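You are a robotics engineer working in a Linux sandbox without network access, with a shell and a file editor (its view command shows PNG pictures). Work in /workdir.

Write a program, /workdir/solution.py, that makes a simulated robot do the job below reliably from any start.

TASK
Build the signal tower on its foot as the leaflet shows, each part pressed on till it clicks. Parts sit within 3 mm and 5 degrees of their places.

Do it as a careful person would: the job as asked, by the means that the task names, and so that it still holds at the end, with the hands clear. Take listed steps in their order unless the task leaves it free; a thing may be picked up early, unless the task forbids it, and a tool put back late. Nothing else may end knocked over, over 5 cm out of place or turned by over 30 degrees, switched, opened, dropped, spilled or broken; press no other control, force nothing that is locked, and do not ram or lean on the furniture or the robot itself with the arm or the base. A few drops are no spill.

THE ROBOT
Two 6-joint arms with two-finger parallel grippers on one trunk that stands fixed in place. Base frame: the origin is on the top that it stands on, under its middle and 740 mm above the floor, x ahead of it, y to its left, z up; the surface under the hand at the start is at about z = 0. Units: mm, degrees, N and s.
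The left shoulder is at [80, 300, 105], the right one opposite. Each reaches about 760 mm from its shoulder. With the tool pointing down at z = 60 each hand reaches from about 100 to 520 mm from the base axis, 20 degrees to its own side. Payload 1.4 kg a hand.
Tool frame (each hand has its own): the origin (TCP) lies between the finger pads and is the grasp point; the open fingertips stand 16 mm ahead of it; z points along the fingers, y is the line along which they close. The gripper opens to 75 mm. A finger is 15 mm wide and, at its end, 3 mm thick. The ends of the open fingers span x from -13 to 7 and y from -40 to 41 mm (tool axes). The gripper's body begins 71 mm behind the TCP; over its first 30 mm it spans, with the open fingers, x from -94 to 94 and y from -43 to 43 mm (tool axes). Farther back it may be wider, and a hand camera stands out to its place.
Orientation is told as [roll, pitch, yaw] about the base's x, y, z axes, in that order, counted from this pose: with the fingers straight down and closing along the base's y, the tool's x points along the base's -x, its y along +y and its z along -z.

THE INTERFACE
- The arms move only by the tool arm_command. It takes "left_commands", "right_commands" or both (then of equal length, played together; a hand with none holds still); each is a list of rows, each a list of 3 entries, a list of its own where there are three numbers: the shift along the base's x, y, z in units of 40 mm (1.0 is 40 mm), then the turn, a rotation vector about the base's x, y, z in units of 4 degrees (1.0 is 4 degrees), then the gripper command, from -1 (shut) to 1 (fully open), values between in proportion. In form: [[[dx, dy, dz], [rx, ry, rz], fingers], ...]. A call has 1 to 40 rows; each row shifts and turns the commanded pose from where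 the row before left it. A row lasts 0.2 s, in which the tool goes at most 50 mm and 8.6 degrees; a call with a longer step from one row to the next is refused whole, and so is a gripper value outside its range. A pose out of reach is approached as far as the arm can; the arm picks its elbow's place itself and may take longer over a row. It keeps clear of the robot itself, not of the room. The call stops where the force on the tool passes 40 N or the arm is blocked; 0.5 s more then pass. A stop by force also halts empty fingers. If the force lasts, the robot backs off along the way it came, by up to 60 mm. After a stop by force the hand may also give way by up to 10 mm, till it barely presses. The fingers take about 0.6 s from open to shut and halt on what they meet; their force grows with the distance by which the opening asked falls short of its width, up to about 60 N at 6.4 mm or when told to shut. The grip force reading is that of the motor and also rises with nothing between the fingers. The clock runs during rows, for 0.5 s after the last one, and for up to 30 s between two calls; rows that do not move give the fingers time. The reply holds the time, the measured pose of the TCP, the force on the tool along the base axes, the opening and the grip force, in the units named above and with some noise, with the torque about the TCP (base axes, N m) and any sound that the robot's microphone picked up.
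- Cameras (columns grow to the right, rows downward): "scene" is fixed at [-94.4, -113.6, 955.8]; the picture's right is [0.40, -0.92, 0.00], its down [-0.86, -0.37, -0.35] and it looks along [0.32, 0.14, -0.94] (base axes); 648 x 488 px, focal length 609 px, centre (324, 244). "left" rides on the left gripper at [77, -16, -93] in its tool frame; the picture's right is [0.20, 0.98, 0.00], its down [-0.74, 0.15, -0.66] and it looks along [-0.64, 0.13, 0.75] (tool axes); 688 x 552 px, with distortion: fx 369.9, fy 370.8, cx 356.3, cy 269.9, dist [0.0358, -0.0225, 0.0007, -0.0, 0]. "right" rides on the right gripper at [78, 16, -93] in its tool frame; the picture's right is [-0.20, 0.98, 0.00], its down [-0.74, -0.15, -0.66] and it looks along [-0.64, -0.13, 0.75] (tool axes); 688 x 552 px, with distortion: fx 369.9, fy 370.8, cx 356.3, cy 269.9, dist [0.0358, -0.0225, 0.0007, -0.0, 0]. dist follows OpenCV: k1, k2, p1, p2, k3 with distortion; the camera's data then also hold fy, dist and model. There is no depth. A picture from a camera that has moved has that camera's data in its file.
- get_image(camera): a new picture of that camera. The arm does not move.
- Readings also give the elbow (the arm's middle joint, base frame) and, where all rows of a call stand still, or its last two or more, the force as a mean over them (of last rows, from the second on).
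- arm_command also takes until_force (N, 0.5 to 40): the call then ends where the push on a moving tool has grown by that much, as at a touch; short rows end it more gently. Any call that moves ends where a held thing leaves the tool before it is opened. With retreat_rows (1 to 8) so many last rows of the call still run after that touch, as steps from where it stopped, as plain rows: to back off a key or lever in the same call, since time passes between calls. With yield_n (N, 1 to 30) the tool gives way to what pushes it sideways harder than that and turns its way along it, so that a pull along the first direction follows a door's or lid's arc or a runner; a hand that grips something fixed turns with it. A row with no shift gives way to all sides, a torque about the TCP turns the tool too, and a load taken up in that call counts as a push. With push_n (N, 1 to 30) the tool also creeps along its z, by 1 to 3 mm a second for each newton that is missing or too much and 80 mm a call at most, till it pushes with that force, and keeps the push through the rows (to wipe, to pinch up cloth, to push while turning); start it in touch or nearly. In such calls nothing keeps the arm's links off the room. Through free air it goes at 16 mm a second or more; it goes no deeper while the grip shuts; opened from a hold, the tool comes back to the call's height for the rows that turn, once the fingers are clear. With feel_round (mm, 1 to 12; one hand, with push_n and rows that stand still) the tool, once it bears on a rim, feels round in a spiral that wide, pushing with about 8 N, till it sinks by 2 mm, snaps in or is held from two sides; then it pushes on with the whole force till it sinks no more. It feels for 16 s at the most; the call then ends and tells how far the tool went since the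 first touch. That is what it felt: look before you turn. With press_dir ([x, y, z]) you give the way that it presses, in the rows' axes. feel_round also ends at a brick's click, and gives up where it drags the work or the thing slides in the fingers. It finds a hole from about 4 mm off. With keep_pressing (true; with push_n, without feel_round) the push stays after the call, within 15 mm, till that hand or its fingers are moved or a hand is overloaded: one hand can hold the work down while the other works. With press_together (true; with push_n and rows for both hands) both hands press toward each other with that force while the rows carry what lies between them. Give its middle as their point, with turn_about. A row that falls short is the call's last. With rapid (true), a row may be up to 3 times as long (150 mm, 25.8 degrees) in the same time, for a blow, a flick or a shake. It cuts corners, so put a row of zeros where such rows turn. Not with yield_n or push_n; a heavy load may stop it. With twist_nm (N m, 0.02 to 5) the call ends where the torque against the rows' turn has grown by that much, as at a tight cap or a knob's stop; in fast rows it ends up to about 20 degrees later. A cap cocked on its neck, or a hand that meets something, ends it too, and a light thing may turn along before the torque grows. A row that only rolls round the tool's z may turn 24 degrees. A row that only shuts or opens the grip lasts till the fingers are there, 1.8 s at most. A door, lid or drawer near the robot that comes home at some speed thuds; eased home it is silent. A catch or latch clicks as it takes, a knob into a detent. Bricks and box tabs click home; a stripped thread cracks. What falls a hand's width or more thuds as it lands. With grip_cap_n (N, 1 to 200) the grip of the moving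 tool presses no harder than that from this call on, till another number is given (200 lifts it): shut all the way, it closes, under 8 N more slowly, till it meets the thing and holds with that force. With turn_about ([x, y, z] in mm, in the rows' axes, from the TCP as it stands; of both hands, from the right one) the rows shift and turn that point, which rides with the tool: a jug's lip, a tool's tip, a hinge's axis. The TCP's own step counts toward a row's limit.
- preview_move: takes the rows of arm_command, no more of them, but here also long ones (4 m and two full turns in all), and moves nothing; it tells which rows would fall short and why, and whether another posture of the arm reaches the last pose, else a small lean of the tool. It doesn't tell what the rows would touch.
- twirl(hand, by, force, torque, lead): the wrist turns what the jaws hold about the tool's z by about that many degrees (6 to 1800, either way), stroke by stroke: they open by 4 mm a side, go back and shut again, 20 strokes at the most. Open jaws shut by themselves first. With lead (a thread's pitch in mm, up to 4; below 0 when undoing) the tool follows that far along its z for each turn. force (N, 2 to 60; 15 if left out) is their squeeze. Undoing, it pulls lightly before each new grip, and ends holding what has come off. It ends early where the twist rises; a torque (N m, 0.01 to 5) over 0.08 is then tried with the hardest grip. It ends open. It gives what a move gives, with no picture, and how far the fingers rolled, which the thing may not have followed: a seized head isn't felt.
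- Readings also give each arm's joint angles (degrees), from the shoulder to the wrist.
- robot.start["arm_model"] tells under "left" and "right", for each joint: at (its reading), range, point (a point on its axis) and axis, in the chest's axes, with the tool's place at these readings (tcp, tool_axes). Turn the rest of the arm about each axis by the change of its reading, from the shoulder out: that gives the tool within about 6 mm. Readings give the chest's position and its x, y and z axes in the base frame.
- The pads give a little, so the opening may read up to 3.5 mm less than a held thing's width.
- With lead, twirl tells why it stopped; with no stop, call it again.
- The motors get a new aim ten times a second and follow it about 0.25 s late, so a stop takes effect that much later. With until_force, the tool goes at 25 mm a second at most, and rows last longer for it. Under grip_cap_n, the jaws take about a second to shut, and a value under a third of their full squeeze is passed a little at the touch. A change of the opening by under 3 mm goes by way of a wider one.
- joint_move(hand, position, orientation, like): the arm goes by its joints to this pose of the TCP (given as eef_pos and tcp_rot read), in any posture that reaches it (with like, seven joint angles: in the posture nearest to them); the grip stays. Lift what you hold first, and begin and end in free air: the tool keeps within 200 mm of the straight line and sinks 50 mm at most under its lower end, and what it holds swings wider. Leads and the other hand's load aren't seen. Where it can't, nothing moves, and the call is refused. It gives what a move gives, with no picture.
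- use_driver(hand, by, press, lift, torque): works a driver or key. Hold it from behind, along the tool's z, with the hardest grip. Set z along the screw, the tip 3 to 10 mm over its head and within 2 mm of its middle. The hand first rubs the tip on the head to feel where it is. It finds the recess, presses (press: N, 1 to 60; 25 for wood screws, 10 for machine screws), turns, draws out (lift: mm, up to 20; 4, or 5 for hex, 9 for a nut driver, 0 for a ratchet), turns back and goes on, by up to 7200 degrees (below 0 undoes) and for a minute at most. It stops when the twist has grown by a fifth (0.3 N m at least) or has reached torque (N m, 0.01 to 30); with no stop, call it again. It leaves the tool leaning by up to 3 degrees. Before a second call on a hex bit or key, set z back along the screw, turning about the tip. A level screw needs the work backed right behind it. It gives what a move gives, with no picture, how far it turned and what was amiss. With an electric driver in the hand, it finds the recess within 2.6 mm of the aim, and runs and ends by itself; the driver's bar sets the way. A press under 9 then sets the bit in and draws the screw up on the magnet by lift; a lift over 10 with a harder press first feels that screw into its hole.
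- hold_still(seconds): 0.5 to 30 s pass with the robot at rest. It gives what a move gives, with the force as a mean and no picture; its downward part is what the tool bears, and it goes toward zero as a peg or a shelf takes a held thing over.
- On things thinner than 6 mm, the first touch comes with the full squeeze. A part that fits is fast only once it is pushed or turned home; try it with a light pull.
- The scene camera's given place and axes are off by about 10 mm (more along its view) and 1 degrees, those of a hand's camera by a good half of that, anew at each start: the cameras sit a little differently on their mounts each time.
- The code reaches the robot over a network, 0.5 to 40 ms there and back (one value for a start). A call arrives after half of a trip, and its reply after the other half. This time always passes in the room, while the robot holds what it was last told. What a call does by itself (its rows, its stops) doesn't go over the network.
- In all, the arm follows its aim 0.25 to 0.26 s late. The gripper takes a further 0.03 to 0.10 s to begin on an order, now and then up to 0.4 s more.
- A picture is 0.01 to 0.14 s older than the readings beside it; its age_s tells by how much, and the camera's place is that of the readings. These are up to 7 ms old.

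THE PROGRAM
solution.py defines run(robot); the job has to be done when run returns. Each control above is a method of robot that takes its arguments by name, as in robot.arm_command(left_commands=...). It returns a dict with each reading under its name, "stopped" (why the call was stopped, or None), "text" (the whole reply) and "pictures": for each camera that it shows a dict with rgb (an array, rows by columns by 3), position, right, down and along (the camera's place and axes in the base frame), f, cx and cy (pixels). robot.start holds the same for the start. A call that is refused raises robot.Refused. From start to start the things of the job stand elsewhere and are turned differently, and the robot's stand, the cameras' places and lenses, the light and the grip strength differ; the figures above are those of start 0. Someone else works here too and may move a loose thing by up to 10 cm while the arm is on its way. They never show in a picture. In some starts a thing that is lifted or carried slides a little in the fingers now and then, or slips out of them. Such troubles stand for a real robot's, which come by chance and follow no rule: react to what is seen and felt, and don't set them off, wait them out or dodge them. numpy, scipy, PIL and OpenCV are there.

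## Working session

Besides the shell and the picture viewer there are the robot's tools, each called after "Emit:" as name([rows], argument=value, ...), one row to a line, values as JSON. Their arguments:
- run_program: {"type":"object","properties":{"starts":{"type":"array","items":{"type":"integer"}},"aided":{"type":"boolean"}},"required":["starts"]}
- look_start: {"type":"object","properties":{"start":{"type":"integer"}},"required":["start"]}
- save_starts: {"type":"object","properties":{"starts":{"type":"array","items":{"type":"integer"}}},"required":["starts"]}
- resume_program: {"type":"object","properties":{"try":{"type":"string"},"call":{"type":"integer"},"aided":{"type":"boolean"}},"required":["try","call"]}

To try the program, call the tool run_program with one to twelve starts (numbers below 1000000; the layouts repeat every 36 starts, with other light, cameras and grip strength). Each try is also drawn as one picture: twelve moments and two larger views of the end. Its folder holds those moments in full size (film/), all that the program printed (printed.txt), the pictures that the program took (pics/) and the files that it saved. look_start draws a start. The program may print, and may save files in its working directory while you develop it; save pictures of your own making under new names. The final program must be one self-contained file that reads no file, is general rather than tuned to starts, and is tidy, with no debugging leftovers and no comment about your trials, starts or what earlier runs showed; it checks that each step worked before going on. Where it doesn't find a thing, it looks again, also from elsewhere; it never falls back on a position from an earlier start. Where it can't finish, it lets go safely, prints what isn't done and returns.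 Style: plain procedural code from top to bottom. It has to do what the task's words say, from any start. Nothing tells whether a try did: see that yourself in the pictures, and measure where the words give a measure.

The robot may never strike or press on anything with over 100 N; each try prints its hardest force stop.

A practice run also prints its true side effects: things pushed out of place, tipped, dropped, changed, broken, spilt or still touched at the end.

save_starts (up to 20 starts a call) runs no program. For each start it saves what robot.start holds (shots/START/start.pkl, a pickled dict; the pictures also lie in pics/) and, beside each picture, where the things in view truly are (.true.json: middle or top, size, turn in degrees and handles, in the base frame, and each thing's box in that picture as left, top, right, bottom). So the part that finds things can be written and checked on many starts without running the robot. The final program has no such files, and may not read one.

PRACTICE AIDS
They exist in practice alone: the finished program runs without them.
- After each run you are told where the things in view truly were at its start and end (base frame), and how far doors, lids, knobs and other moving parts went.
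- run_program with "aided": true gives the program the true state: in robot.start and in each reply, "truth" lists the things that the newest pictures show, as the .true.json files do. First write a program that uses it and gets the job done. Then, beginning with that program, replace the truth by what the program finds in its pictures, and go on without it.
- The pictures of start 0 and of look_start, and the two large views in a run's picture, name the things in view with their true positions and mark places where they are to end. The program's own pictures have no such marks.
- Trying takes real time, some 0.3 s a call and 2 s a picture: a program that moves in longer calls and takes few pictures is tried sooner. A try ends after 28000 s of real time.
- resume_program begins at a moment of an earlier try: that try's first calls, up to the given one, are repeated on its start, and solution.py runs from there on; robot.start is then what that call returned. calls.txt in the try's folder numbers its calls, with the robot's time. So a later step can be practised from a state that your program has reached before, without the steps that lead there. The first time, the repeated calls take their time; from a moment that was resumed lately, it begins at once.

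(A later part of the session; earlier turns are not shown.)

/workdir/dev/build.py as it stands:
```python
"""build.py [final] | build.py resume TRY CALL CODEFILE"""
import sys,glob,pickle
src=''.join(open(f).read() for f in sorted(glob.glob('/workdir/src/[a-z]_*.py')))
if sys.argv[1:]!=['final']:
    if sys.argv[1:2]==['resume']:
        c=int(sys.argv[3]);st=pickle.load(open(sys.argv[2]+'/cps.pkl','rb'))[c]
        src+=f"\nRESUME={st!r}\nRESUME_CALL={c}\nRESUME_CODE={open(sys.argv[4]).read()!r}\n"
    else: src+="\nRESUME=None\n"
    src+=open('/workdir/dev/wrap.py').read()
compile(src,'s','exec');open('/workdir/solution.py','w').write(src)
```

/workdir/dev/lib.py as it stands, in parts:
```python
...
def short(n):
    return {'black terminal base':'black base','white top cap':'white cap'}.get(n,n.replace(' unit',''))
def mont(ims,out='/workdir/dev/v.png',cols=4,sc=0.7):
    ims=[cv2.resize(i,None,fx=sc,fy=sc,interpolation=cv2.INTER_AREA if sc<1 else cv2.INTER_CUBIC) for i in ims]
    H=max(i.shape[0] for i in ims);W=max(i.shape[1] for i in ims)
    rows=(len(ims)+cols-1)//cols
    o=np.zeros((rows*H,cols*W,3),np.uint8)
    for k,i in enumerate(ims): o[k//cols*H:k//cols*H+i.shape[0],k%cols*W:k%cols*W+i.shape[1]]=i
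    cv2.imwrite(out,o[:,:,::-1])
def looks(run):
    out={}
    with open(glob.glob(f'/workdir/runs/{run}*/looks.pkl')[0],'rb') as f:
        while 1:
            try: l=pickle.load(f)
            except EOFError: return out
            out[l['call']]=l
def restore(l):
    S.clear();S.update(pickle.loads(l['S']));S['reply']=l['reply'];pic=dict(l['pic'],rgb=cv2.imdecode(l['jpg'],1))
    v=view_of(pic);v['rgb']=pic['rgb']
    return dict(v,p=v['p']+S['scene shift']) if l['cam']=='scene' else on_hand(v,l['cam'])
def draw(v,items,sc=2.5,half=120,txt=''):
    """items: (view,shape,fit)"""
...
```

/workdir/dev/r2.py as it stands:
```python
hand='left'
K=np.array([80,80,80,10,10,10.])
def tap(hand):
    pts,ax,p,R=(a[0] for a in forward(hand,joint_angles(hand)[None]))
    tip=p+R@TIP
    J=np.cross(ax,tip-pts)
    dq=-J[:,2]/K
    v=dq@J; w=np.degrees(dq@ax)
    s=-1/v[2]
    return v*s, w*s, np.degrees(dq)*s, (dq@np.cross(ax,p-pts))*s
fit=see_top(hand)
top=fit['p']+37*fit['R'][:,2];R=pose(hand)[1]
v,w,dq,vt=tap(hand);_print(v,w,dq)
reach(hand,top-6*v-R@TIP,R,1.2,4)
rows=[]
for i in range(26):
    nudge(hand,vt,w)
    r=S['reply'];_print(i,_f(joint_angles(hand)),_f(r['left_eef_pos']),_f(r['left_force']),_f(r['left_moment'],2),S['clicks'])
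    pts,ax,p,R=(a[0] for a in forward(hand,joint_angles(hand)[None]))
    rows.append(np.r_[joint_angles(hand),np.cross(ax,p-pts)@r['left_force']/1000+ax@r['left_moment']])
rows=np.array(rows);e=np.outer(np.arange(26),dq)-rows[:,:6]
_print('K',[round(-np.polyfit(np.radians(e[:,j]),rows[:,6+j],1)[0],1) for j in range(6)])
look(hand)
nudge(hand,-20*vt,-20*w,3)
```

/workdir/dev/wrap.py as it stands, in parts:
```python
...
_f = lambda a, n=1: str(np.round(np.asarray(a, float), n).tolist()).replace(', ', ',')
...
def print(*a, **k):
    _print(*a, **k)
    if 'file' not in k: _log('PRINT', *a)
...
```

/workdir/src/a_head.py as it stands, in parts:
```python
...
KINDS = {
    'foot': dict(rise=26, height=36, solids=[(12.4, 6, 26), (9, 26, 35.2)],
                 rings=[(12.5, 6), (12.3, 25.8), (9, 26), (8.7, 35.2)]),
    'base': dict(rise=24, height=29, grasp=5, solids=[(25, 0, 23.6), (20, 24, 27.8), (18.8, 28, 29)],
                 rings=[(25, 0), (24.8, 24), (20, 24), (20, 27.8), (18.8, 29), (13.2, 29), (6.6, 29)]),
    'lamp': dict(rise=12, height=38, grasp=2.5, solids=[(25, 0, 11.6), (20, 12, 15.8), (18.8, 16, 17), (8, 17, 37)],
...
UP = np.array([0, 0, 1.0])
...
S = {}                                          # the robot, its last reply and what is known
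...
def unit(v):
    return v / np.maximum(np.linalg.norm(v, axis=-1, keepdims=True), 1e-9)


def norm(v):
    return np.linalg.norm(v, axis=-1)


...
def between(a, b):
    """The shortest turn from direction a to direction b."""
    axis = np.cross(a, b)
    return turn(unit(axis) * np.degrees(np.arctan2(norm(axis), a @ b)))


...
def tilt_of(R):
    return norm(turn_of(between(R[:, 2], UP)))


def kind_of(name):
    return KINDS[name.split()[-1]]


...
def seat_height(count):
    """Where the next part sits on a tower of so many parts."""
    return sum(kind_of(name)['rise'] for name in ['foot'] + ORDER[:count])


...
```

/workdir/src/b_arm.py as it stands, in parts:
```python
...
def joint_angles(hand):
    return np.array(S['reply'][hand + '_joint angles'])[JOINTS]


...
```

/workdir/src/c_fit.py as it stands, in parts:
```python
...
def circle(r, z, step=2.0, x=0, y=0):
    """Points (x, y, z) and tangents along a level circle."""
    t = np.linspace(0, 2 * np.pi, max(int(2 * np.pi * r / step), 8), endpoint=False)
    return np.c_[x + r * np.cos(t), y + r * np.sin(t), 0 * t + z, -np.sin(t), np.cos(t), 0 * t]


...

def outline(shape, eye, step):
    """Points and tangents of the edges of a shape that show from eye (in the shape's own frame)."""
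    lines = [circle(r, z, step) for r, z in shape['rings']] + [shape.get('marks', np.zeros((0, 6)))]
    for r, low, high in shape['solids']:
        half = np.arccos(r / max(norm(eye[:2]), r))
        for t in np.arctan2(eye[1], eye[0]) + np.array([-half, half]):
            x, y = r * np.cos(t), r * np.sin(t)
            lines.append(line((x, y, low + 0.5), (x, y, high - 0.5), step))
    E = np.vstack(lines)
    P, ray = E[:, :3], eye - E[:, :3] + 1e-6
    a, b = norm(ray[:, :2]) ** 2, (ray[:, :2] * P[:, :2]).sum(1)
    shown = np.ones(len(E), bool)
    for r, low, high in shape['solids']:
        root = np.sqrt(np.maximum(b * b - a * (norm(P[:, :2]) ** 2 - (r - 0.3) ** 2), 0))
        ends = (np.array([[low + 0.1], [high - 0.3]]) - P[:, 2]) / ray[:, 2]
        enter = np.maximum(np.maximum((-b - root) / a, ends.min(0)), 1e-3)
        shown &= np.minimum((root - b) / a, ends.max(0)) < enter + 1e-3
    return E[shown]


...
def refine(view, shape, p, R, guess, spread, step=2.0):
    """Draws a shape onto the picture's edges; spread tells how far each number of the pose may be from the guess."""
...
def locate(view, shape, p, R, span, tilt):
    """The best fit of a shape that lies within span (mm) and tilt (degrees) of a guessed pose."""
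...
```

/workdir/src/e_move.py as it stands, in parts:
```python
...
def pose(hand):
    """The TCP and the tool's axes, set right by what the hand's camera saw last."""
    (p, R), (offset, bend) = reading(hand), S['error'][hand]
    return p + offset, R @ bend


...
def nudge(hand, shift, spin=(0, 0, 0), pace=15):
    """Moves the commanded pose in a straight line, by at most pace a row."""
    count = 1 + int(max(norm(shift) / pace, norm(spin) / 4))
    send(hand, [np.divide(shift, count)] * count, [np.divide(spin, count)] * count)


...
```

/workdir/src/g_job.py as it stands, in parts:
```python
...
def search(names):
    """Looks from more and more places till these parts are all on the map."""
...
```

View /workdir/dev/v.png

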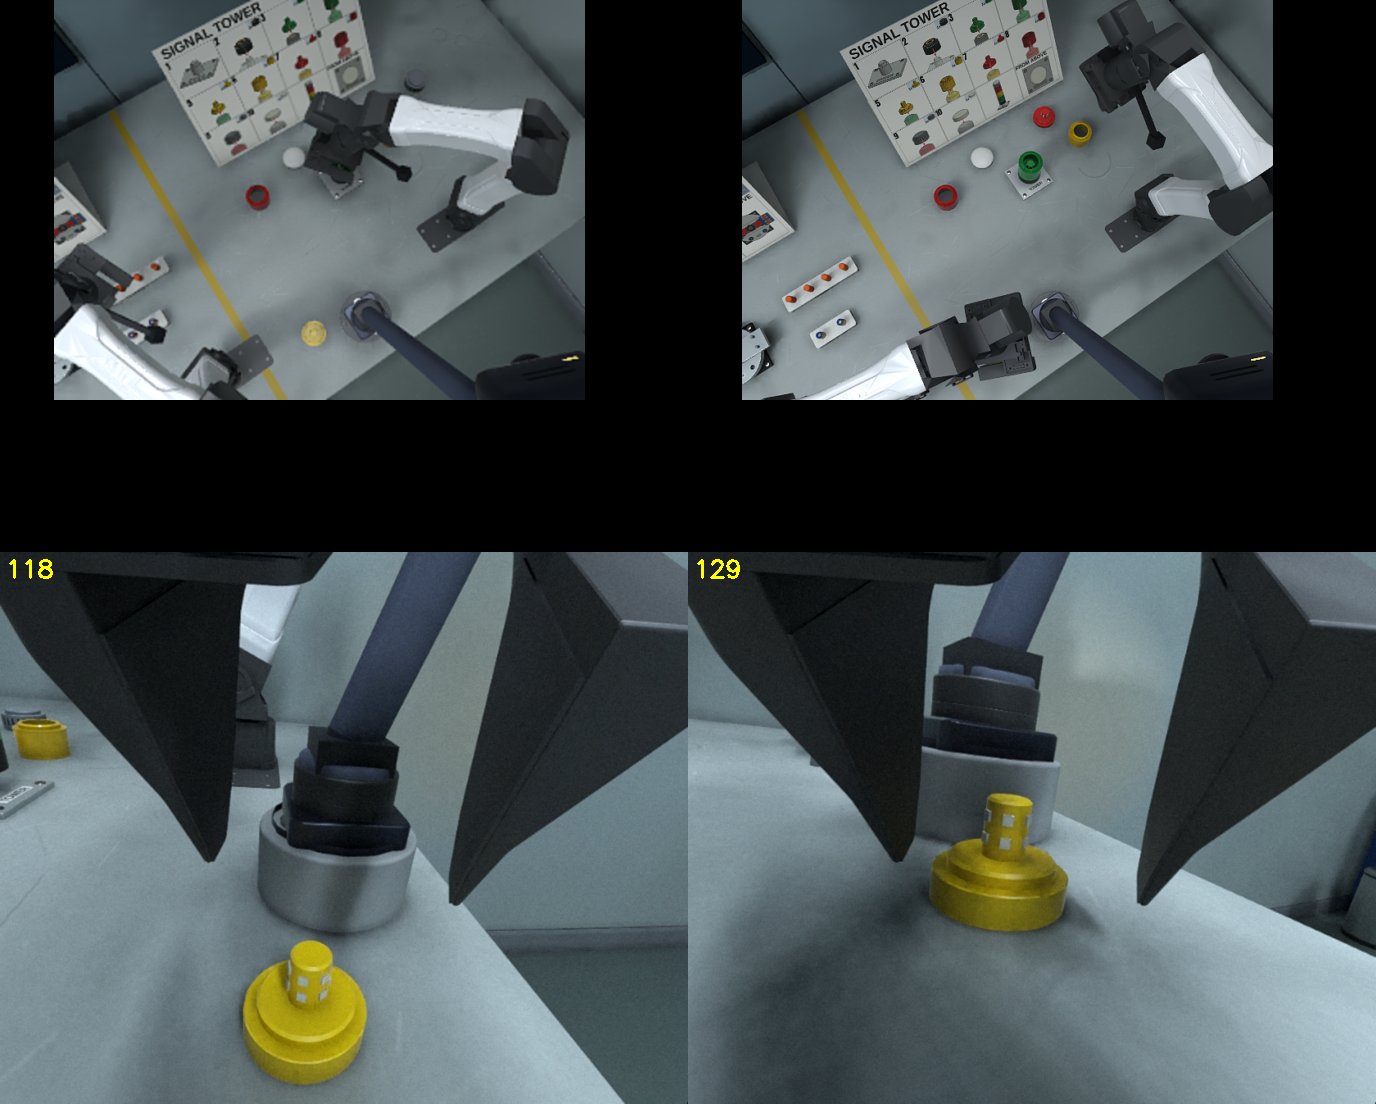

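```bash
cd /workdir; head -2 runs/019_start6/printed.txt; sed -n '8,14p' runs/019_start6/log.txt | cut -c1-150; tail -4 runs/019_start6/log.txt | cut -c1-220; tail -3 runs/019_start6/calls.txt | cut -c1-300
```

```text
[-0.26204269  0.46115735 -1.        ] [ 0.20838281  0.1176852  -0.00041424] [ 0.          0.06725228  0.05170505  0.12035999 -0.00111312  0.00020482]
0 [60.6,22.3,59.5,66.3,90.3,0.3] [278.6,-86.1,216.8] [-1.2,2.9,-1.7] [0.02,0.0,-0.01] 6
[274]    mv l 1 [-0.2,-0.8,-0.9] > [278.4,-85.8,217.4] [0.1,-32.0,-60.2] F [0.0,-1.6,1.0] g 33.5
[275]    mv l 1 [-0.2,0.4,-1.0] > [278.6,-86.1,216.8] [0.1,-31.9,-60.2] F [-1.2,2.9,-1.7] g 33.5
[276]    mv l 1 [-0.2,0.4,-1.0] > [278.6,-85.4,213.4] [0.1,-31.6,-60.2] F [0.3,1.2,-0.8] g 33.5
[277]    mv l 1 [-0.2,0.4,-1.0] > [279.4,-86.2,215.1] [0.1,-31.9,-60.1] F [-1.6,3.3,-2.4] g 33.5
[278]    mv l 1 [-0.2,0.4,-1.0] > [279.1,-86.3,214.4] [0.1,-31.5,-60.2] F [-0.1,1.0,0.0] g 33.5
[279]    mv l 1 [-0.2,0.4,-1.0] > [279.1,-85.3,212.9] [0.1,-31.2,-60.1] F [0.8,-1.6,1.0] g 33.5
[280]    mv l 1 [-0.2,0.4,-1.0] > [279.0,-85.6,211.8] [0.2,-31.0,-60.2] F [1.5,-3.4,5.2] g 33.5
[300]    mv l 1 [-0.2,0.4,-1.0] > [283.7,-94.0,207.8] [0.2,-32.0,-60.2] F [-0.8,1.9,11.0] g 33.5
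[301]    pic left ('red lamp ', [286.0, -88.0, 158.0], 136.0, 5) ('red lens', [286.0, -89.0, 169.0], 149.0, 5)
[302]    mv l 8 [4.6,-8.0,19.5] > [280.6,-86.5,210.8] [0.2,-31.1,-60.1] F [1.8,-3.2,3.8] g 33.5 heard: pop, snap
[302] PRINT [302] heard: pop, snap
300 315.0 s arm_command
301 315.0 s get_image
302 317.2 s arm_command
```

```bash
cd /workdir; python3 - <<'E'
s=open('dev/r2.py').read()
s=s.replace("[80,80,80,10,10,10.]","[400,400,400,10,10,10.]").replace("top-6*v","top-4*v").replace("range(26)","range(22)").replace("np.arange(26)","np.arange(22)")
s=s.replace("_f(r['left_moment'],2),","").replace("_f(joint_angles(hand))","_f(joint_angles(hand)[1:4])").replace("nudge(hand,-20*vt,-20*w,3)","nudge(hand,-22*vt,-22*w,3);nudge(hand,15*UP)")
open('dev/r2.py','w').write(s)
E
python3 dev/build.py resume runs/018_start6 268 dev/r2.py
```

```text
(no output)
```

Emit:
resume_program(try="018_start6", call=268)

```text
start 6: the program ran to its end; ended at 315 s after 30 calls; force stops 0; side effects: none; picture: runs/020_start6/film.png
truly, at the start (base frame, mm): black terminal base middle [367.0, 41.0, 15.0], turned 36.0 degrees; green lamp unit middle [313.0, -193.0, 19.0], turned -72.0 degrees; green lens middle [246.0, 60.0, 19.0], turned 9.0 degrees; yellow lamp unit middle [315.0, 161.0, 19.0], turned 117.0 degrees; yellow lens middle [239.0, -276.0, 19.0], turned 159.0 degrees; red lamp unit middle [390.0, -64.0, 19.0], turned 102.0 degrees; red lens middle [146.0, -176.0, 19.0], turned 25.0 degrees; grey buzzer middle [433.0, -329.0, 14.0], turned 9.0 degrees; white top cap middle [179.0, 181.0, 9.0], turned 164.0 degrees; orange finger pin middle [320.0, 355.0, 24.0], turned -90.0 degrees; orange finger pin middle [320.0, 395.0, 24.0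], turned -90.0 degrees; orange finger pin middle [320.0, 435.0, 24.0], turned -90.0 degrees; brass air fitting middle [225.0, 458.0, 20.0], turned -90.0 degrees; leaflet middle [585.0, -92.0, 133.0], turned -91.0 degrees; leaflet middle [549.0, 620.0, 133.0], turned -90.0 degrees
truly, at the end (base frame, mm): black terminal base middle [280.0, -80.0, 41.0], turned 16.0 degrees; green lamp unit middle [280.0, -80.0, 69.0], turned -57.0 degrees; green lens middle [280.0, -80.0, 81.0], turned -11.0 degrees; yellow lamp unit middle [280.0, -80.0, 113.0], turned 85.0 degrees; yellow lens middle [280.0, -80.0, 125.0], turned -131.0 degrees; red lamp unit middle [280.0, -80.0, 158.0], turned 168.0 degrees; red lens middle [280.0, -80.0, 169.0], turned 43.0 degrees; grey buzzer middle [433.0, -329.0, 14.0], turned 9.0 degrees; white top cap middle [179.0, 181.0, 9.0], turned 164.0 degrees; leaflet middle [585.0, -92.0, 133.0], turned -91.0 degrees
[-0.70576746  1.24145327 -1.        ] [ 0.34727666  0.1974592  -0.00114798] [ 0.          0.03727479  0.02865768  0.3335495  -0.00308475  0.00056761]
0 [22.7,59.1,66.4] [280.0,-87.0,215.4] [0.1,-2.1,0.9] 6
1 [22.8,59.3,66.5] [279.5,-86.4,213.6] [1.6,-2.1,2.3] 6
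2 [22.9,59.3,66.6] [279.7,-85.7,212.8] [-1.1,3.2,-2.0] 6
3 [23.0,59.0,67.2] [279.0,-84.5,212.6] [-2.1,4.1,-3.4] 6
4 [23.3,58.5,67.7] [278.2,-84.5,212.0] [-2.1,3.9,-2.0] 6
5 [23.3,58.7,67.8] [278.5,-83.8,211.4] [-1.6,3.0,-2.7] 6
6 [23.1,59.2,67.4] [278.6,-83.6,210.4] [2.3,-3.7,5.0] 7
7 [23.4,58.6,68.3] [277.9,-82.5,210.4] [-1.7,3.3,-1.5] 7
8 [23.5,58.5,68.4] [277.8,-82.3,210.1] [-1.2,1.6,0.1] 7
9 [23.5,58.5,68.4] [277.5,-82.2,210.2] [1.4,-2.6,4.4] 7
10 [23.5,58.5,68.4] [277.6,-82.1,209.9] [-0.8,0.9,3.5] 7
11 [23.1,59.2,67.9] [278.0,-82.3,209.8] [0.8,-2.4,7.9] 7
12 [23.3,58.9,68.2] [278.0,-82.1,209.6] [0.1,-1.4,5.4] 7
13 [23.2,59.1,68.1] [278.2,-81.8,209.5] [0.9,-2.5,9.2] 7
14 [23.4,58.9,68.2] [278.2,-81.8,209.3] [-0.6,0.3,4.9] 7
15 [23.5,58.7,68.4] [277.6,-81.9,208.5] [-1.2,2.9,4.4] 7
16 [23.7,58.4,68.7] [278.0,-81.5,208.5] [-1.8,2.0,4.5] 7
17 [23.1,59.4,67.9] [277.7,-81.4,208.4] [0.7,-2.3,10.9] 7
18 [23.0,59.6,67.8] [277.9,-81.1,208.4] [0.8,-3.1,12.2] 7
19 [23.2,59.4,67.9] [276.4,-81.9,207.9] [-0.6,1.5,9.2] 7
20 [23.2,59.3,68.1] [277.5,-81.1,207.8] [0.4,-0.7,12.6] 7
21 [23.3,59.4,68.1] [276.6,-81.3,207.4] [-0.8,1.4,11.5] 7
K [np.float64(-44.9), np.float64(312.8), np.float64(-61.0), np.float64(15.8), np.float64(6.8), np.float64(-14.4)]
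END built 7 clicks 7 calls 298 pics 2 real 40 cpu 1
```

```bash
cd /workdir; python3 - <<'E'
s=open('src/c_fit.py').read()
s=s.replace("""    E = np.vstack(lines)
    P, ray""","""    E = np.vstack(lines)
    if 'dome' in shape:
        E = with_dome(E, eye, step, *shape['dome'])
    P, ray""")
s=s.replace('''def outline(shape''','''def with_dome(E, eye, step, radius, height, middle):
    """Edge points with the skyline of a flattened ball on top of them, less those that the ball hides."""
    scale, rim = np.array([radius, radius, height]), E[:, 2].max()
    e = (eye - middle * UP) / scale
    skyline = circle(np.sqrt(1 - 1 / (e @ e)), 1 / norm(e), step / radius).reshape(-1, 2, 3)
    skyline = skyline @ between(UP, unit(e)).T * scale
    skyline = np.c_[skyline[:, 0] + middle * UP, unit(skyline[:, 1])]
    shown = (E[:, 2] < rim) | (E[:, :2] @ eye[:2] > 0) | ((E[:, :3] - middle * UP) / scale @ e > 1)
    return np.vstack([E[shown], skyline[skyline[:, 2] > rim]])


def outline(shape''')
open('src/c_fit.py','w').write(s)
E
cat > dev/t28.py <<'E'
exec(open('/workdir/dev/lib.py').read())
L=looks('018_start6');D=[]
for c in (332,336,338,350,354,356,360,362,365,368):
    v=restore(L[c]);h=L[c]['cam'];p,R=pose(h)
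    g=(p+R@S['held']['p'],np.eye(3)) if S['held'] else (S['parts']['white cap'],np.eye(3))
    sh=dict(KINDS['cap'],dome=(26,7,10));f=locate(v,sh,*g,20,5);D.append((c,v,f))
res=[]
for zc in (11.5,12,12.5):
  for a in (25,25.5,27,30,36):
    for top in (16.5,17,17.5,18):
        k=np.sqrt(max(1-(24.9/a)**2,0));hh=(top-zc)/(1-k);sh=dict(solids=[(25,0,zc)],rings=[(25,0),(24.9,zc)],dome=(a,hh,top-hh))
        F=[refine(v,sh,f['p'],f['R'],(f['p'],f['R']),[9]*6) for c,v,f in D];F=[refine(v,sh,f['p'],f['R'],(f['p'],f['R']),[9]*6) for (c,v,_),f in zip(D,F)]
        res.append((np.mean([f['score'] for f in F]),np.mean([f['share'] for f in F]),zc,np.round(sh['dome'],2),sh,F))
res.sort(key=lambda r:-r[0])
for r in res[:8]: print(np.round(r[:2],2),*r[2:4],[round(tilt_of(f['R']),1) for f in r[5]])
sh,F=res[0][4:]
mont([draw(v,[(v,sh,f)],sc=2.4,half=90,txt=str(c)) for (c,v,_),f in list(zip(D,F))[::3]],cols=4,sc=1)
E
python3 dev/t28.py
```

```text
[7.54 0.83] 11.5 [25.    6.04 10.96] [np.float64(0.9), np.float64(0.4), np.float64(0.3), np.float64(1.6), np.float64(0.4), np.float64(0.4), np.float64(0.8), np.float64(1.5), np.float64(2.4), np.float64(2.2)]
[7.52 0.82] 11.5 [25.    5.49 11.01] [np.float64(1.0), np.float64(0.6), np.float64(0.7), np.float64(1.6), np.float64(0.6), np.float64(0.7), np.float64(1.2), np.float64(1.2), np.float64(2.0), np.float64(1.9)]
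[7.46 0.83] 11.5 [25.5   7.01  9.99] [np.float64(1.2), np.float64(0.7), np.float64(0.7), np.float64(1.7), np.float64(0.6), np.float64(0.7), np.float64(1.1), np.float64(0.7), np.float64(2.1), np.float64(2.0)]
[7.45 0.83] 11.5 [25.5   7.65  9.85] [np.float64(1.1), np.float64(0.4), np.float64(0.3), np.float64(1.6), np.float64(0.4), np.float64(0.3), np.float64(0.8), np.float64(1.2), np.float64(2.5), np.float64(2.2)]
[7.44 0.82] 11.5 [25.    6.59 10.91] [np.float64(0.7), np.float64(0.1), np.float64(0.0), np.float64(1.7), np.float64(0.3), np.float64(0.1), np.float64(0.5), np.float64(1.6), np.float64(2.8), np.float64(2.6)]
[7.43 0.83] 11.5 [25.5   6.37 10.13] [np.float64(1.3), np.float64(0.9), np.float64(1.0), np.float64(1.7), np.float64(0.8), np.float64(1.0), np.float64(1.5), np.float64(0.3), np.float64(1.8), np.float64(1.7)]
[7.37 0.82] 11.5 [25.    7.14 10.86] [np.float64(0.6), np.float64(0.2), np.float64(0.4), np.float64(1.7), np.float64(0.4), np.float64(0.4), np.float64(0.4), np.float64(2.1), np.float64(3.3), np.float64(2.9)]
[7.35 0.83] 11.5 [27.    8.15  8.35] [np.float64(1.4), np.float64(1.2), np.float64(1.3), np.float64(1.7), np.float64(1.1), np.float64(1.3), np.float64(1.7), np.float64(0.6), np.float64(1.5), np.float64(1.6)]
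```

View /workdir/dev/v.png

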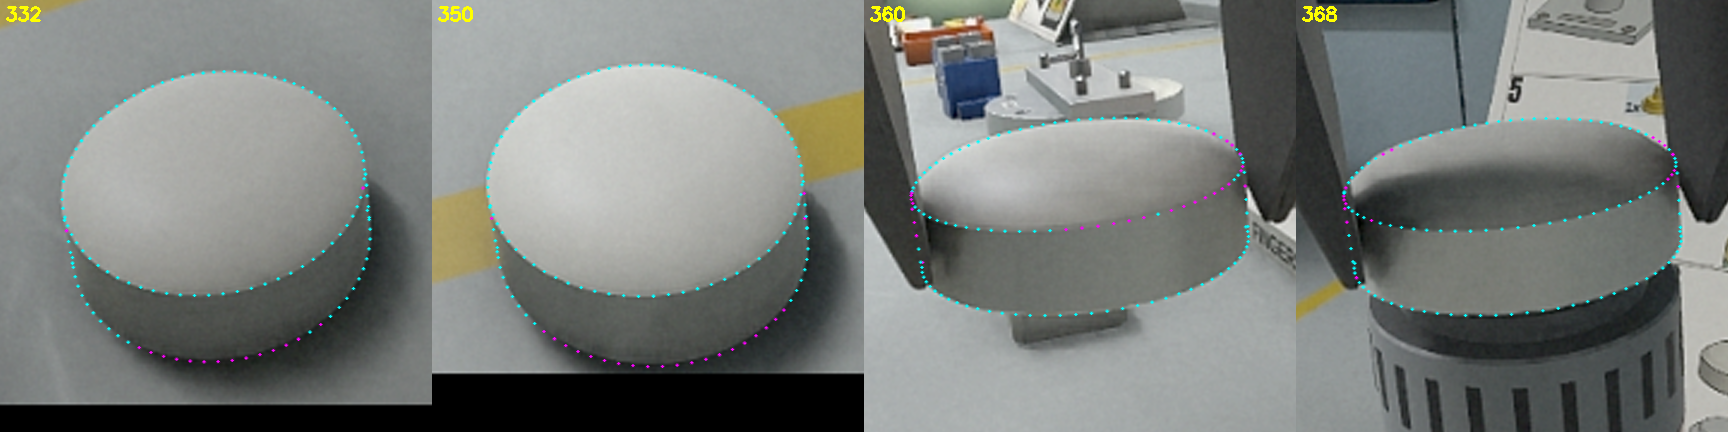

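```bash
cd /workdir; sed -i 's/for zc in (11.5,12,12.5)/for zc in (10.5,11,11.25,11.5)/; s/for a in (25,25.5,27,30,36)/for a in (24.9,25,25.5)/; s/\[round(tilt_of(f\[.R.\]),1) for f in r\[5\]\]/np.round([tilt_of(f["R"]) for f in r[5]],1)/' dev/t28.py; python3 dev/t28.py | head -5; cat > dev/t29.py <<'E'
exec(open('/workdir/dev/lib.py').read())
# error of held-minus-seat against the truth, along and across the view
for run in sys.argv[1:]:
    L=looks(run);T=None;cs=sorted(L)
    log=open(glob.glob(f'runs/{run}*/log.txt')[0]).read()
    base=[x for l in L.values() for x in l['truth'] or [] if x['name'].startswith('black')][-1]['centre'][:2]
    rows={}
    for c in cs:
        l=L[c]
        m=re.search(r'\[%d\]   tower.* off (\S+)'%c,log)
        if not m: continue
        off=np.array(json.loads(m[1]))
        if off[2]>16: continue
        restore(l);h=l['cam'];name=S['held']['name'];n=S['built'];x=[x for x in l['truth'] if short(x['name'])==name]
        if not x: continue
        tru=np.array(x[0]['centre'])-[*np.round(np.array(base)/10)*10,seat_height(n)+kind_of(name)['height']/2]
        fw=unit(-pose(h)[1][:,0]*[1,1,0]);e=off-tru
        rows.setdefault(name+' '+h[0],[]).append([e@fw,e@np.cross(UP,fw),e[2]])
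    for k,r in rows.items(): print(run,k,len(r),np.mean(r,0).round(1),np.std(r,0).round(1))
E
python3 dev/t29.py 018_start6 018_start0 018_start25
```

```text
[8.12 0.89] 11 [25.    6.59 10.41] [0.5 0.2 0.2 1.7 0.3 0.1 0.6 2.5 3.4 3. ]
[8.07 0.9 ] 11 [25.    7.69 10.31] [0.2 0.8 1.  1.8 0.9 0.9 0.8 3.3 4.2 3.9]
[8.07 0.87] 11 [24.9  6.  11. ] [0.2 0.5 0.5 1.8 0.6 0.4 0.4 2.6 3.3 3.2]
[8.06 0.87] 11 [24.9  6.5 11. ] [0.1 0.8 0.9 1.9 0.9 0.8 0.4 3.  3.7 3.6]
[8.05 0.88] 11 [25.    6.04 10.46] [0.7 0.1 0.2 1.7 0.3 0.3 1.1 2.  3.  2.6]
018_start6 black base l 3 [-1.2 -0.   1.5] [0.2 0.  0.3]
018_start6 green lamp r 2 [-0.5 -0.3  0.7] [0.1 0.2 0.5]
018_start6 green lens r 2 [-0.7  0.3  0.3] [0.2 0.1 0.1]
018_start6 yellow lamp l 2 [ 0.8  0.7 -0.8] [0.4 0.1 0.2]
018_start6 yellow lens r 3 [-1.7  0.2  0.8] [0.2 0.  0.3]
018_start6 red lamp r 2 [ 0.8 -0.1 -0.8] [0.1 0.4 0. ]
018_start6 red lens l 2 [-1.1 -0.3 -0.1] [0.  0.  0.2]
018_start6 grey buzzer r 2 [ 1.1 -0.4 -0.9] [0.1 0.1 0.1]
018_start6 white cap r 2 [ 4.2 -2.1 -1.2] [0.2 0.5 0.2]
018_start0 black base l 2 [-0.8  0.5  0.8] [0.  0.2 0.4]
018_start0 green lamp l 2 [-0.9  0.1  0.5] [0.2 0.3 0.4]
018_start0 green lens l 2 [-2.  -0.3  1.1] [0.3 0.3 0.2]
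018_start0 yellow lamp l 3 [ 0.1 -0.  -0.4] [0.2 0.4 0.2]
018_start0 yellow lens r 2 [-1.7  0.3  1.2] [0.  0.1 0.1]
018_start0 red lamp r 3 [ 0.8 -0.2 -2. ] [0.3 0.4 0.5]
018_start0 red lens r 2 [-1.   0.4 -1.5] [0.3 0.1 0. ]
018_start25 black base r 2 [-1.1  0.7  1.3] [0.  0.5 0.4]
018_start25 green lamp r 2 [ 0.1 -0.3  0.8] [0.1 0.2 0.2]
018_start25 green lens r 2 [-1.7  0.4  0.7] [0.2 0.  0.1]
```

```bash
cd /workdir && ls . dev src runs | head -120 && wc -l src/* && cat src/a_head.py src/b_arm.py
```

```text
.:
dev
pics
runs
shots
solution.py
src
start0

dev:
V.pkl
base.py
build.py
dims.py
exp_common.py
fing.py
fing2.py
kin.py
layouts.pkl
lib.py
mont.py
o0.txt
o1.txt
r1.py
r2.py
rows.pkl
sheet.py
sheet0.png
sheet1.png
sheet2.png
sheet3.png
src_v1
t1.py
t10.py
t2.py
t20.py
t21.py
t22.py
t23.py
t24.py
t25.py
t26.py
t27.py
t28.py
t29.py
t3.py
t4.py
t5.py
t6.py
t7.py
t8.py
t9.py
tplan.py
v.png
vis.py
wrap.py

runs:
002_start1
004_start1
005_start1
006_start16
007_start16
008_start6
009_start6
010_start6
011_start6
014_start6
015_start6
016_start6
017_start6
018_start0
018_start25
018_start6
019_start6
020_start6

src:
a_head.py
b_arm.py
c_fit.py
d_find.py
e_move.py
f_look.py
g_job.py
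  111 src/a_head.py
  165 src/b_arm.py
  236 src/c_fit.py
  133 src/d_find.py
   96 src/e_move.py
  133 src/f_look.py
  282 src/g_job.py
 1156 total
"""Builds the signal tower on its foot, part by part, and presses each part on till it clicks.

Lengths are in mm and angles in degrees, in the robot's base frame. The scene camera finds
the things roughly; each grasp and each joint is then lined up with the hand's own camera.
"""
import re

import cv2
import numpy as np
from scipy.sparse.csgraph import dijkstra
from scipy.spatial.distance import cdist
from scipy.spatial.transform import Rotation

# The parts in the leaflet's order.
ORDER = ['black base', 'green lamp', 'green lens', 'yellow lamp', 'yellow lens',
         'red lamp', 'red lens', 'grey buzzer', 'white cap']

# For each kind, about its own axis: how much it adds to the tower, its full height, the height
# at which the fingertips grasp it, its solids (radius, bottom, top) and its edges (radius, height).
KINDS = {
    'foot': dict(rise=26, height=36, solids=[(12.4, 6, 26), (9, 26, 35.2)],
                 rings=[(12.5, 6), (12.3, 25.8), (9, 26), (8.7, 35.2)]),
    'base': dict(rise=24, height=29, grasp=5, solids=[(25, 0, 23.6), (20, 24, 27.8), (18.8, 28, 29)],
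                 rings=[(25, 0), (24.8, 24), (20, 24), (20, 27.8), (18.8, 29), (13.2, 29), (6.6, 29)]),
    'lamp': dict(rise=12, height=38, grasp=2.5, solids=[(25, 0, 11.6), (20, 12, 15.8), (18.8, 16, 17), (8, 17, 37)],
                 rings=[(25, 0), (24.7, 12), (20, 12), (20, 15.8), (18.8, 17), (8, 17), (8, 37), (7, 38)]),
    'lens': dict(rise=32, height=37, grasp=8, solids=[(24.8, 0, 31.8), (20, 32, 35.8), (18.8, 36, 37)],
                 rings=[(24.9, 0), (24.7, 32), (20, 32), (20, 35.8), (18.8, 37), (15.7, 37)]),
    'buzzer': dict(rise=22, height=27, grasp=4, solids=[(25, 0, 21.6), (20, 22, 25.8), (18.8, 26, 27)],
                   rings=[(25, 0), (24.7, 22), (20, 22), (20, 25.8), (18.8, 27)]),
    'cap': dict(rise=17, height=17, grasp=2.5, solids=[(25, 0, 12)], rings=[(25, 0), (25, 12)]),
}
RADIUS = 25                                     # of every part
BOARD = (155, 210, 265)                         # a leaflet's slanted face: depth, half width, height
TABLE = ((-110, -560), (540, 560))              # the corners of where things are looked for
LOW_THINGS = 42                                 # nothing that lies on the table is higher

# The robot: its mast as cylinders (x, y, radius, top), an arm as balls (joint, share of the way
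# to the next joint, radius), and about how far a degree of each joint moves the hand.
MAST = [(0, 0, 48, 95), (-15, 0, 38, 170), (-70, 0, 50, 330)]
ARM_BALLS = [(1, 0.3, 36), (1, 0.45, 36), (1, 0.6, 36), (1, 0.75, 36), (1, 0.9, 52), (1, 1, 52), (2, 0.15, 52),
             (2, 0.35, 36), (2, 0.5, 36), (2, 0.65, 36), (2, 0.8, 36), (2, 1, 46), (3, 0.6, 42), (3, 1.2, 42)]
REACH_OF_JOINTS = np.array([6, 6, 5, 4, 3, 1.5])
HANDS = {'left': -1, 'right': 1}                # the side of the tool's y that its camera is on
JOINTS = [0, 1, 3, 4, 5, 6]                     # the readings that belong to moving joints
OPEN = 75                                       # the full opening of the fingers
PAD = np.array([-1, 0, 17.0])                   # the middle of the fingertips, in the tool frame
TIP = np.array([3, 0, 17.0])                    # their edge that is lowest when they lean
UP = np.array([0, 0, 1.0])
DOWN = np.diag([-1.0, 1, -1])                   # the tool's axes with the fingers straight down

WINDOW = 14                                     # pixels that a shape is shifted each way in a close search
HOVER = 68                                      # the fingertips' height before and after a grasp
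TOWER_LEANS = (10, 20, 25, 30, 35)              # how the fingers may lean at the tower
TABLE_LEANS = (-15, 0) + TOWER_LEANS

S = {}                                          # the robot, its last reply and what is known


# ---------------------------------------------------------------- geometry

def unit(v):
    return v / np.maximum(np.linalg.norm(v, axis=-1, keepdims=True), 1e-9)


def norm(v):
    return np.linalg.norm(v, axis=-1)


def turn(vector):
    return Rotation.from_rotvec(np.asarray(vector, float), degrees=True).as_matrix()


def turn_of(matrix):
    return Rotation.from_matrix(matrix).as_rotvec(degrees=True)


def between(a, b):
    """The shortest turn from direction a to direction b."""
    axis = np.cross(a, b)
    return turn(unit(axis) * np.degrees(np.arctan2(norm(axis), a @ b)))


def attitude(yaw, lean):
    """The tool's axes with the fingers leaning forward from straight down, heading along yaw."""
    return turn(np.multiply.outer(yaw, UP)) @ turn(np.multiply.outer(lean, [0, -1, 0])) @ DOWN


def tilt_of(R):
    return norm(turn_of(between(R[:, 2], UP)))


def kind_of(name):
    return KINDS[name.split()[-1]]


def grasp_height(name, lean):
    """How far above a part's bottom the middle of the leaning fingertips takes it."""
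    return kind_of(name)['grasp'] + 5.5 * np.abs(np.sin(np.radians(lean)))


def seat_height(count):
    """Where the next part sits on a tower of so many parts."""
    return sum(kind_of(name)['rise'] for name in ['foot'] + ORDER[:count])


def tower_height(count):
    last = kind_of((['foot'] + ORDER)[count])
    return seat_height(count) - last['rise'] + last['height']


# ---------------------------------------------------------------- the arms' reach and room

def forward(hand, angles):
    """Joint points, joint axes, TCP and tool axes for rows of joint angles."""
    model = S['model'][hand]
    offset, bend = S['error'][hand]
    R = np.tile(np.eye(3), (len(angles), 1, 1))
    shift = np.array(S['reply']['chest position']) + offset
    points, axes = [], []
    for angle, j in zip(angles.T, JOINTS):
        axis = unit(np.array(model['axis'][j]))
        points.append(R @ model['point'][j] + shift)
        axes.append(R @ axis)
        R = R @ turn(np.outer(angle - model['at'][j], axis))
        shift = points[-1] - R @ model['point'][j]
    tool = R @ np.transpose(model['tool_axes']) @ bend
    return np.stack(points, 1), np.stack(axes, 1), R @ model['tcp'] + shift, tool


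def other_hand(hand):
    return 'left' if hand == 'right' else 'right'


def arm_base(hand):
    return np.array(S['model'][hand]['point'][0][:2])


def bearing(hand, p):
    d = np.asarray(p)[..., :2] - arm_base(hand)
    return np.degrees(np.arctan2(d[..., 1], d[..., 0]))


def joint_angles(hand):
    return np.array(S['reply'][hand + '_joint angles'])[JOINTS]


def inverse(hand, p, R):
    """Joint angles for rows of poses, and how far each stays from the joints' limits."""
    angles = np.tile([0, 25, 75, 60, 90, 0.0], (len(p), 1))
    angles[:, 0] = bearing(hand, p) * S['model'][hand]['axis'][0][2]
    for _ in range(16):
        points, axes, p_now, R_now = forward(hand, angles)
        error = np.c_[p - p_now, 3.5 * turn_of(R @ R_now.transpose(0, 2, 1))]
        J = np.concatenate([np.cross(axes, p_now[:, None] - points) * np.pi / 180, 3.5 * axes], 2)
        step = np.linalg.solve(J @ J.transpose(0, 2, 1) + 0.03 * np.eye(6), J @ error[..., None])[..., 0]
        angles += step / np.maximum(np.abs(step).max(1, keepdims=True) / 25, 1)
    low, high = np.array(S['model'][hand]['range'])[JOINTS].T
    slack = np.minimum(angles - low - [0, 0, 15, 0, 15, 0], high - angles).min(1)
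    return angles, np.where(norm(error) < 1, slack, -99)


def hand_balls(hand, gap):
    """Balls (x, y, z, radius) in the tool frame that fill the fingers, the gripper and its camera."""
    balls = [(x, side * (gap + thick) / 2, z, thick / 2)
             for z, far, thick in ((15, -6, 4), (3, -17, 6), (-11, -29, 8), (-22, -38, 12),
                                   (-36, -54, 18), (-52, -72, 25))
             for x in np.linspace(5 - thick / 2, far, 2 - far // 22) for side in (-1, 1)]
    balls += [(x, y, -81, 20) for x in np.linspace(-12, -74, 4) for y in np.linspace(-50, 50, 5)]
    balls += [(-44, 0, z, 36) for z in (-115, -145, -175)]
    side = HANDS[hand]
    return np.array(balls + [(88, 16 * side, -103, 26), (55, 12 * side, -120, 14), (20, 6 * side, -125, 16)])


def body(hand, angles, gap, load=None):
    """Centres (by rows of joint angles) and radii of the balls that fill an arm, from its shoulder out."""
    points, _, p, R = forward(hand, angles)
    balls = hand_balls(hand, gap) if load is None else np.vstack([hand_balls(hand, gap), load])
    links = [points[:, a] + share * (points[:, a + 1] - points[:, a]) for a, share, _ in ARM_BALLS]
    centres = np.concatenate([np.stack(links, 1), p[:, None] + balls[:, :3] @ R.transpose(0, 2, 1)], 1)
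    return centres, np.r_[[radius for _, _, radius in ARM_BALLS], balls[:, 3]]


def to_post(P, x, y, radius, top):
    """The distance of points from an upright cylinder."""
    side, over = np.hypot(P[..., 0] - x, P[..., 1] - y) - radius, P[..., 2] - top
    return np.where((side > 0) & (over > 0), np.hypot(side, over), np.maximum(side, over))


def to_board(P, board):
    """The distance of points from a leaflet and what is behind it."""
    depth, half, height = BOARD
    Q = (P - [board[0], board[1], 0]) @ turn(board[2] * UP)
    return np.max([Q @ unit(np.array([-height, 0, depth])), np.abs(Q[..., 1]) - half, Q[..., 2] - height], 0)


def clearance(hand, angles, gap, count, other, parts=None, load=None):
    """For rows of joint angles, the least room round the arm, with a tower of count parts standing.

    other holds the other arm's joint angles. Without a list of the parts on the table,
    the whole table counts as covered by low things.
    """
    centres, radii = body(hand, angles, gap, load)
    x, y, _ = S['foot']
    tall = [to_post(centres, *post) for post in MAST + [(x, y, RADIUS, tower_height(count))]]
    tall += [to_board(centres, board) for board in S['boards']]
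    tall += [centres[..., 1] - S['right limit'], S['boards'][0][0] + BOARD[0] - centres[..., 0]]
    gaps = [np.min(tall, 0) - 8]
    if parts is None:
        gaps.append(centres[..., 2] - LOW_THINGS)
    else:
        gaps += [to_post(centres, *p[:2], RADIUS, 38) for p in parts] + [centres[..., 2] + 20 * (radii < 14)]
    room = (np.min(gaps, 0) - radii).min(1)
    tool, tool_radii = centres[:, len(ARM_BALLS):], radii[len(ARM_BALLS):]
    own = [to_post(tool, *arm_base(side), 45, 150) for side in HANDS]
    own += [norm(tool - centres[:, k, None]) - 30 for k in range(4)]
    room = np.minimum(room, (np.min(own, 0) - tool_radii).min(1))
    theirs, their_radii = body(other_hand(hand), other[None], OPEN)
    apart = cdist(centres.reshape(-1, 3), theirs[0]) - their_radii
    return np.minimum(room, (apart.min(1).reshape(len(angles), -1) - radii).min(1) - 10)


def stances(hand, place, heights, leans, count, parts):
    """For each lean that can put the fingertips at these heights over a place: (comfort, heading)."""
    swing, lean = (a.ravel() for a in np.meshgrid(np.arange(-105, 106, 15.0), leans))
    yaw = bearing(hand, place) + swing
    R = attitude(yaw, lean)
    room, slack = np.full((2, len(R)), 25.0)
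    for height in heights:
        angles, limit = inverse(hand, place + height * UP - R @ PAD, R)
        slack = np.minimum(slack, limit)
        if slack.max() <= S['slack']:
            return {}
        room = np.minimum(room, clearance(hand, angles, OPEN, count, S['park'][other_hand(hand)], parts))
    comfort = room + slack / 2 - np.abs(swing) / 10 - np.abs(lean - 20) / 4
    usable = [k for k in np.argsort(comfort) if room[k] > 3 and slack[k] > S['slack']]
    return {lean[k]: (comfort[k], yaw[k]) for k in usable}


def route(hand, goal, lean, load):
    """Joint angles, in short steps, that lead an arm to a goal clear of everything; or None."""
    other, gap = joint_angles(other_hand(hand)), max(S['reply'][hand + '_finger_gap'], S['grip'][hand])

    def room(angles):
        return clearance(hand, angles, gap, S['built'], other, load=load)

    def steps(a, b):
        return np.linspace(a, b, 2 + int(norm((b - a) * REACH_OF_JOINTS) / 15))

    yaw, far, high = (a.ravel() for a in np.meshgrid(np.arange(-75, 121, 15.0) * HANDS[hand],
                                                     (200, 260, 330, 410), (85, 150, 215, 275)))
    R = attitude(yaw, np.maximum(lean, high / 9 - 5))
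    tips = np.c_[arm_base(hand) + far[:, None] * (turn(np.outer(yaw, UP))[:, :2, 0]), high]
    waypoints, slack = inverse(hand, tips - R @ PAD, R)
    ends = np.array([joint_angles(hand), goal])
    room_at_ends = room(ends)
    for margin in (22, 12, 4):
        nodes = np.vstack([ends, waypoints[(slack > 4) & (room(waypoints) > margin)]])
        cost = cdist(nodes * REACH_OF_JOINTS, nodes * REACH_OF_JOINTS) + 40
        for _ in range(400):
            length, previous = dijkstra(cost, indices=1, return_predecessors=True)
            if np.isinf(length[0]):
                break
            path, node = [ends[:1]], 0
            while node != 1:
                leg = steps(nodes[node], nodes[previous[node]])
                from_ends = cdist(leg * REACH_OF_JOINTS, ends * REACH_OF_JOINTS)
                if (room(leg) < np.minimum(margin, (room_at_ends - 2 + 0.1 * from_ends).min(1))).any():
                    cost[node, previous[node]] = cost[previous[node], node] = np.inf
                    break
                path, node = path + [leg[1:]], previous[node]
            else:
                return np.vstack(path)
    return None
```

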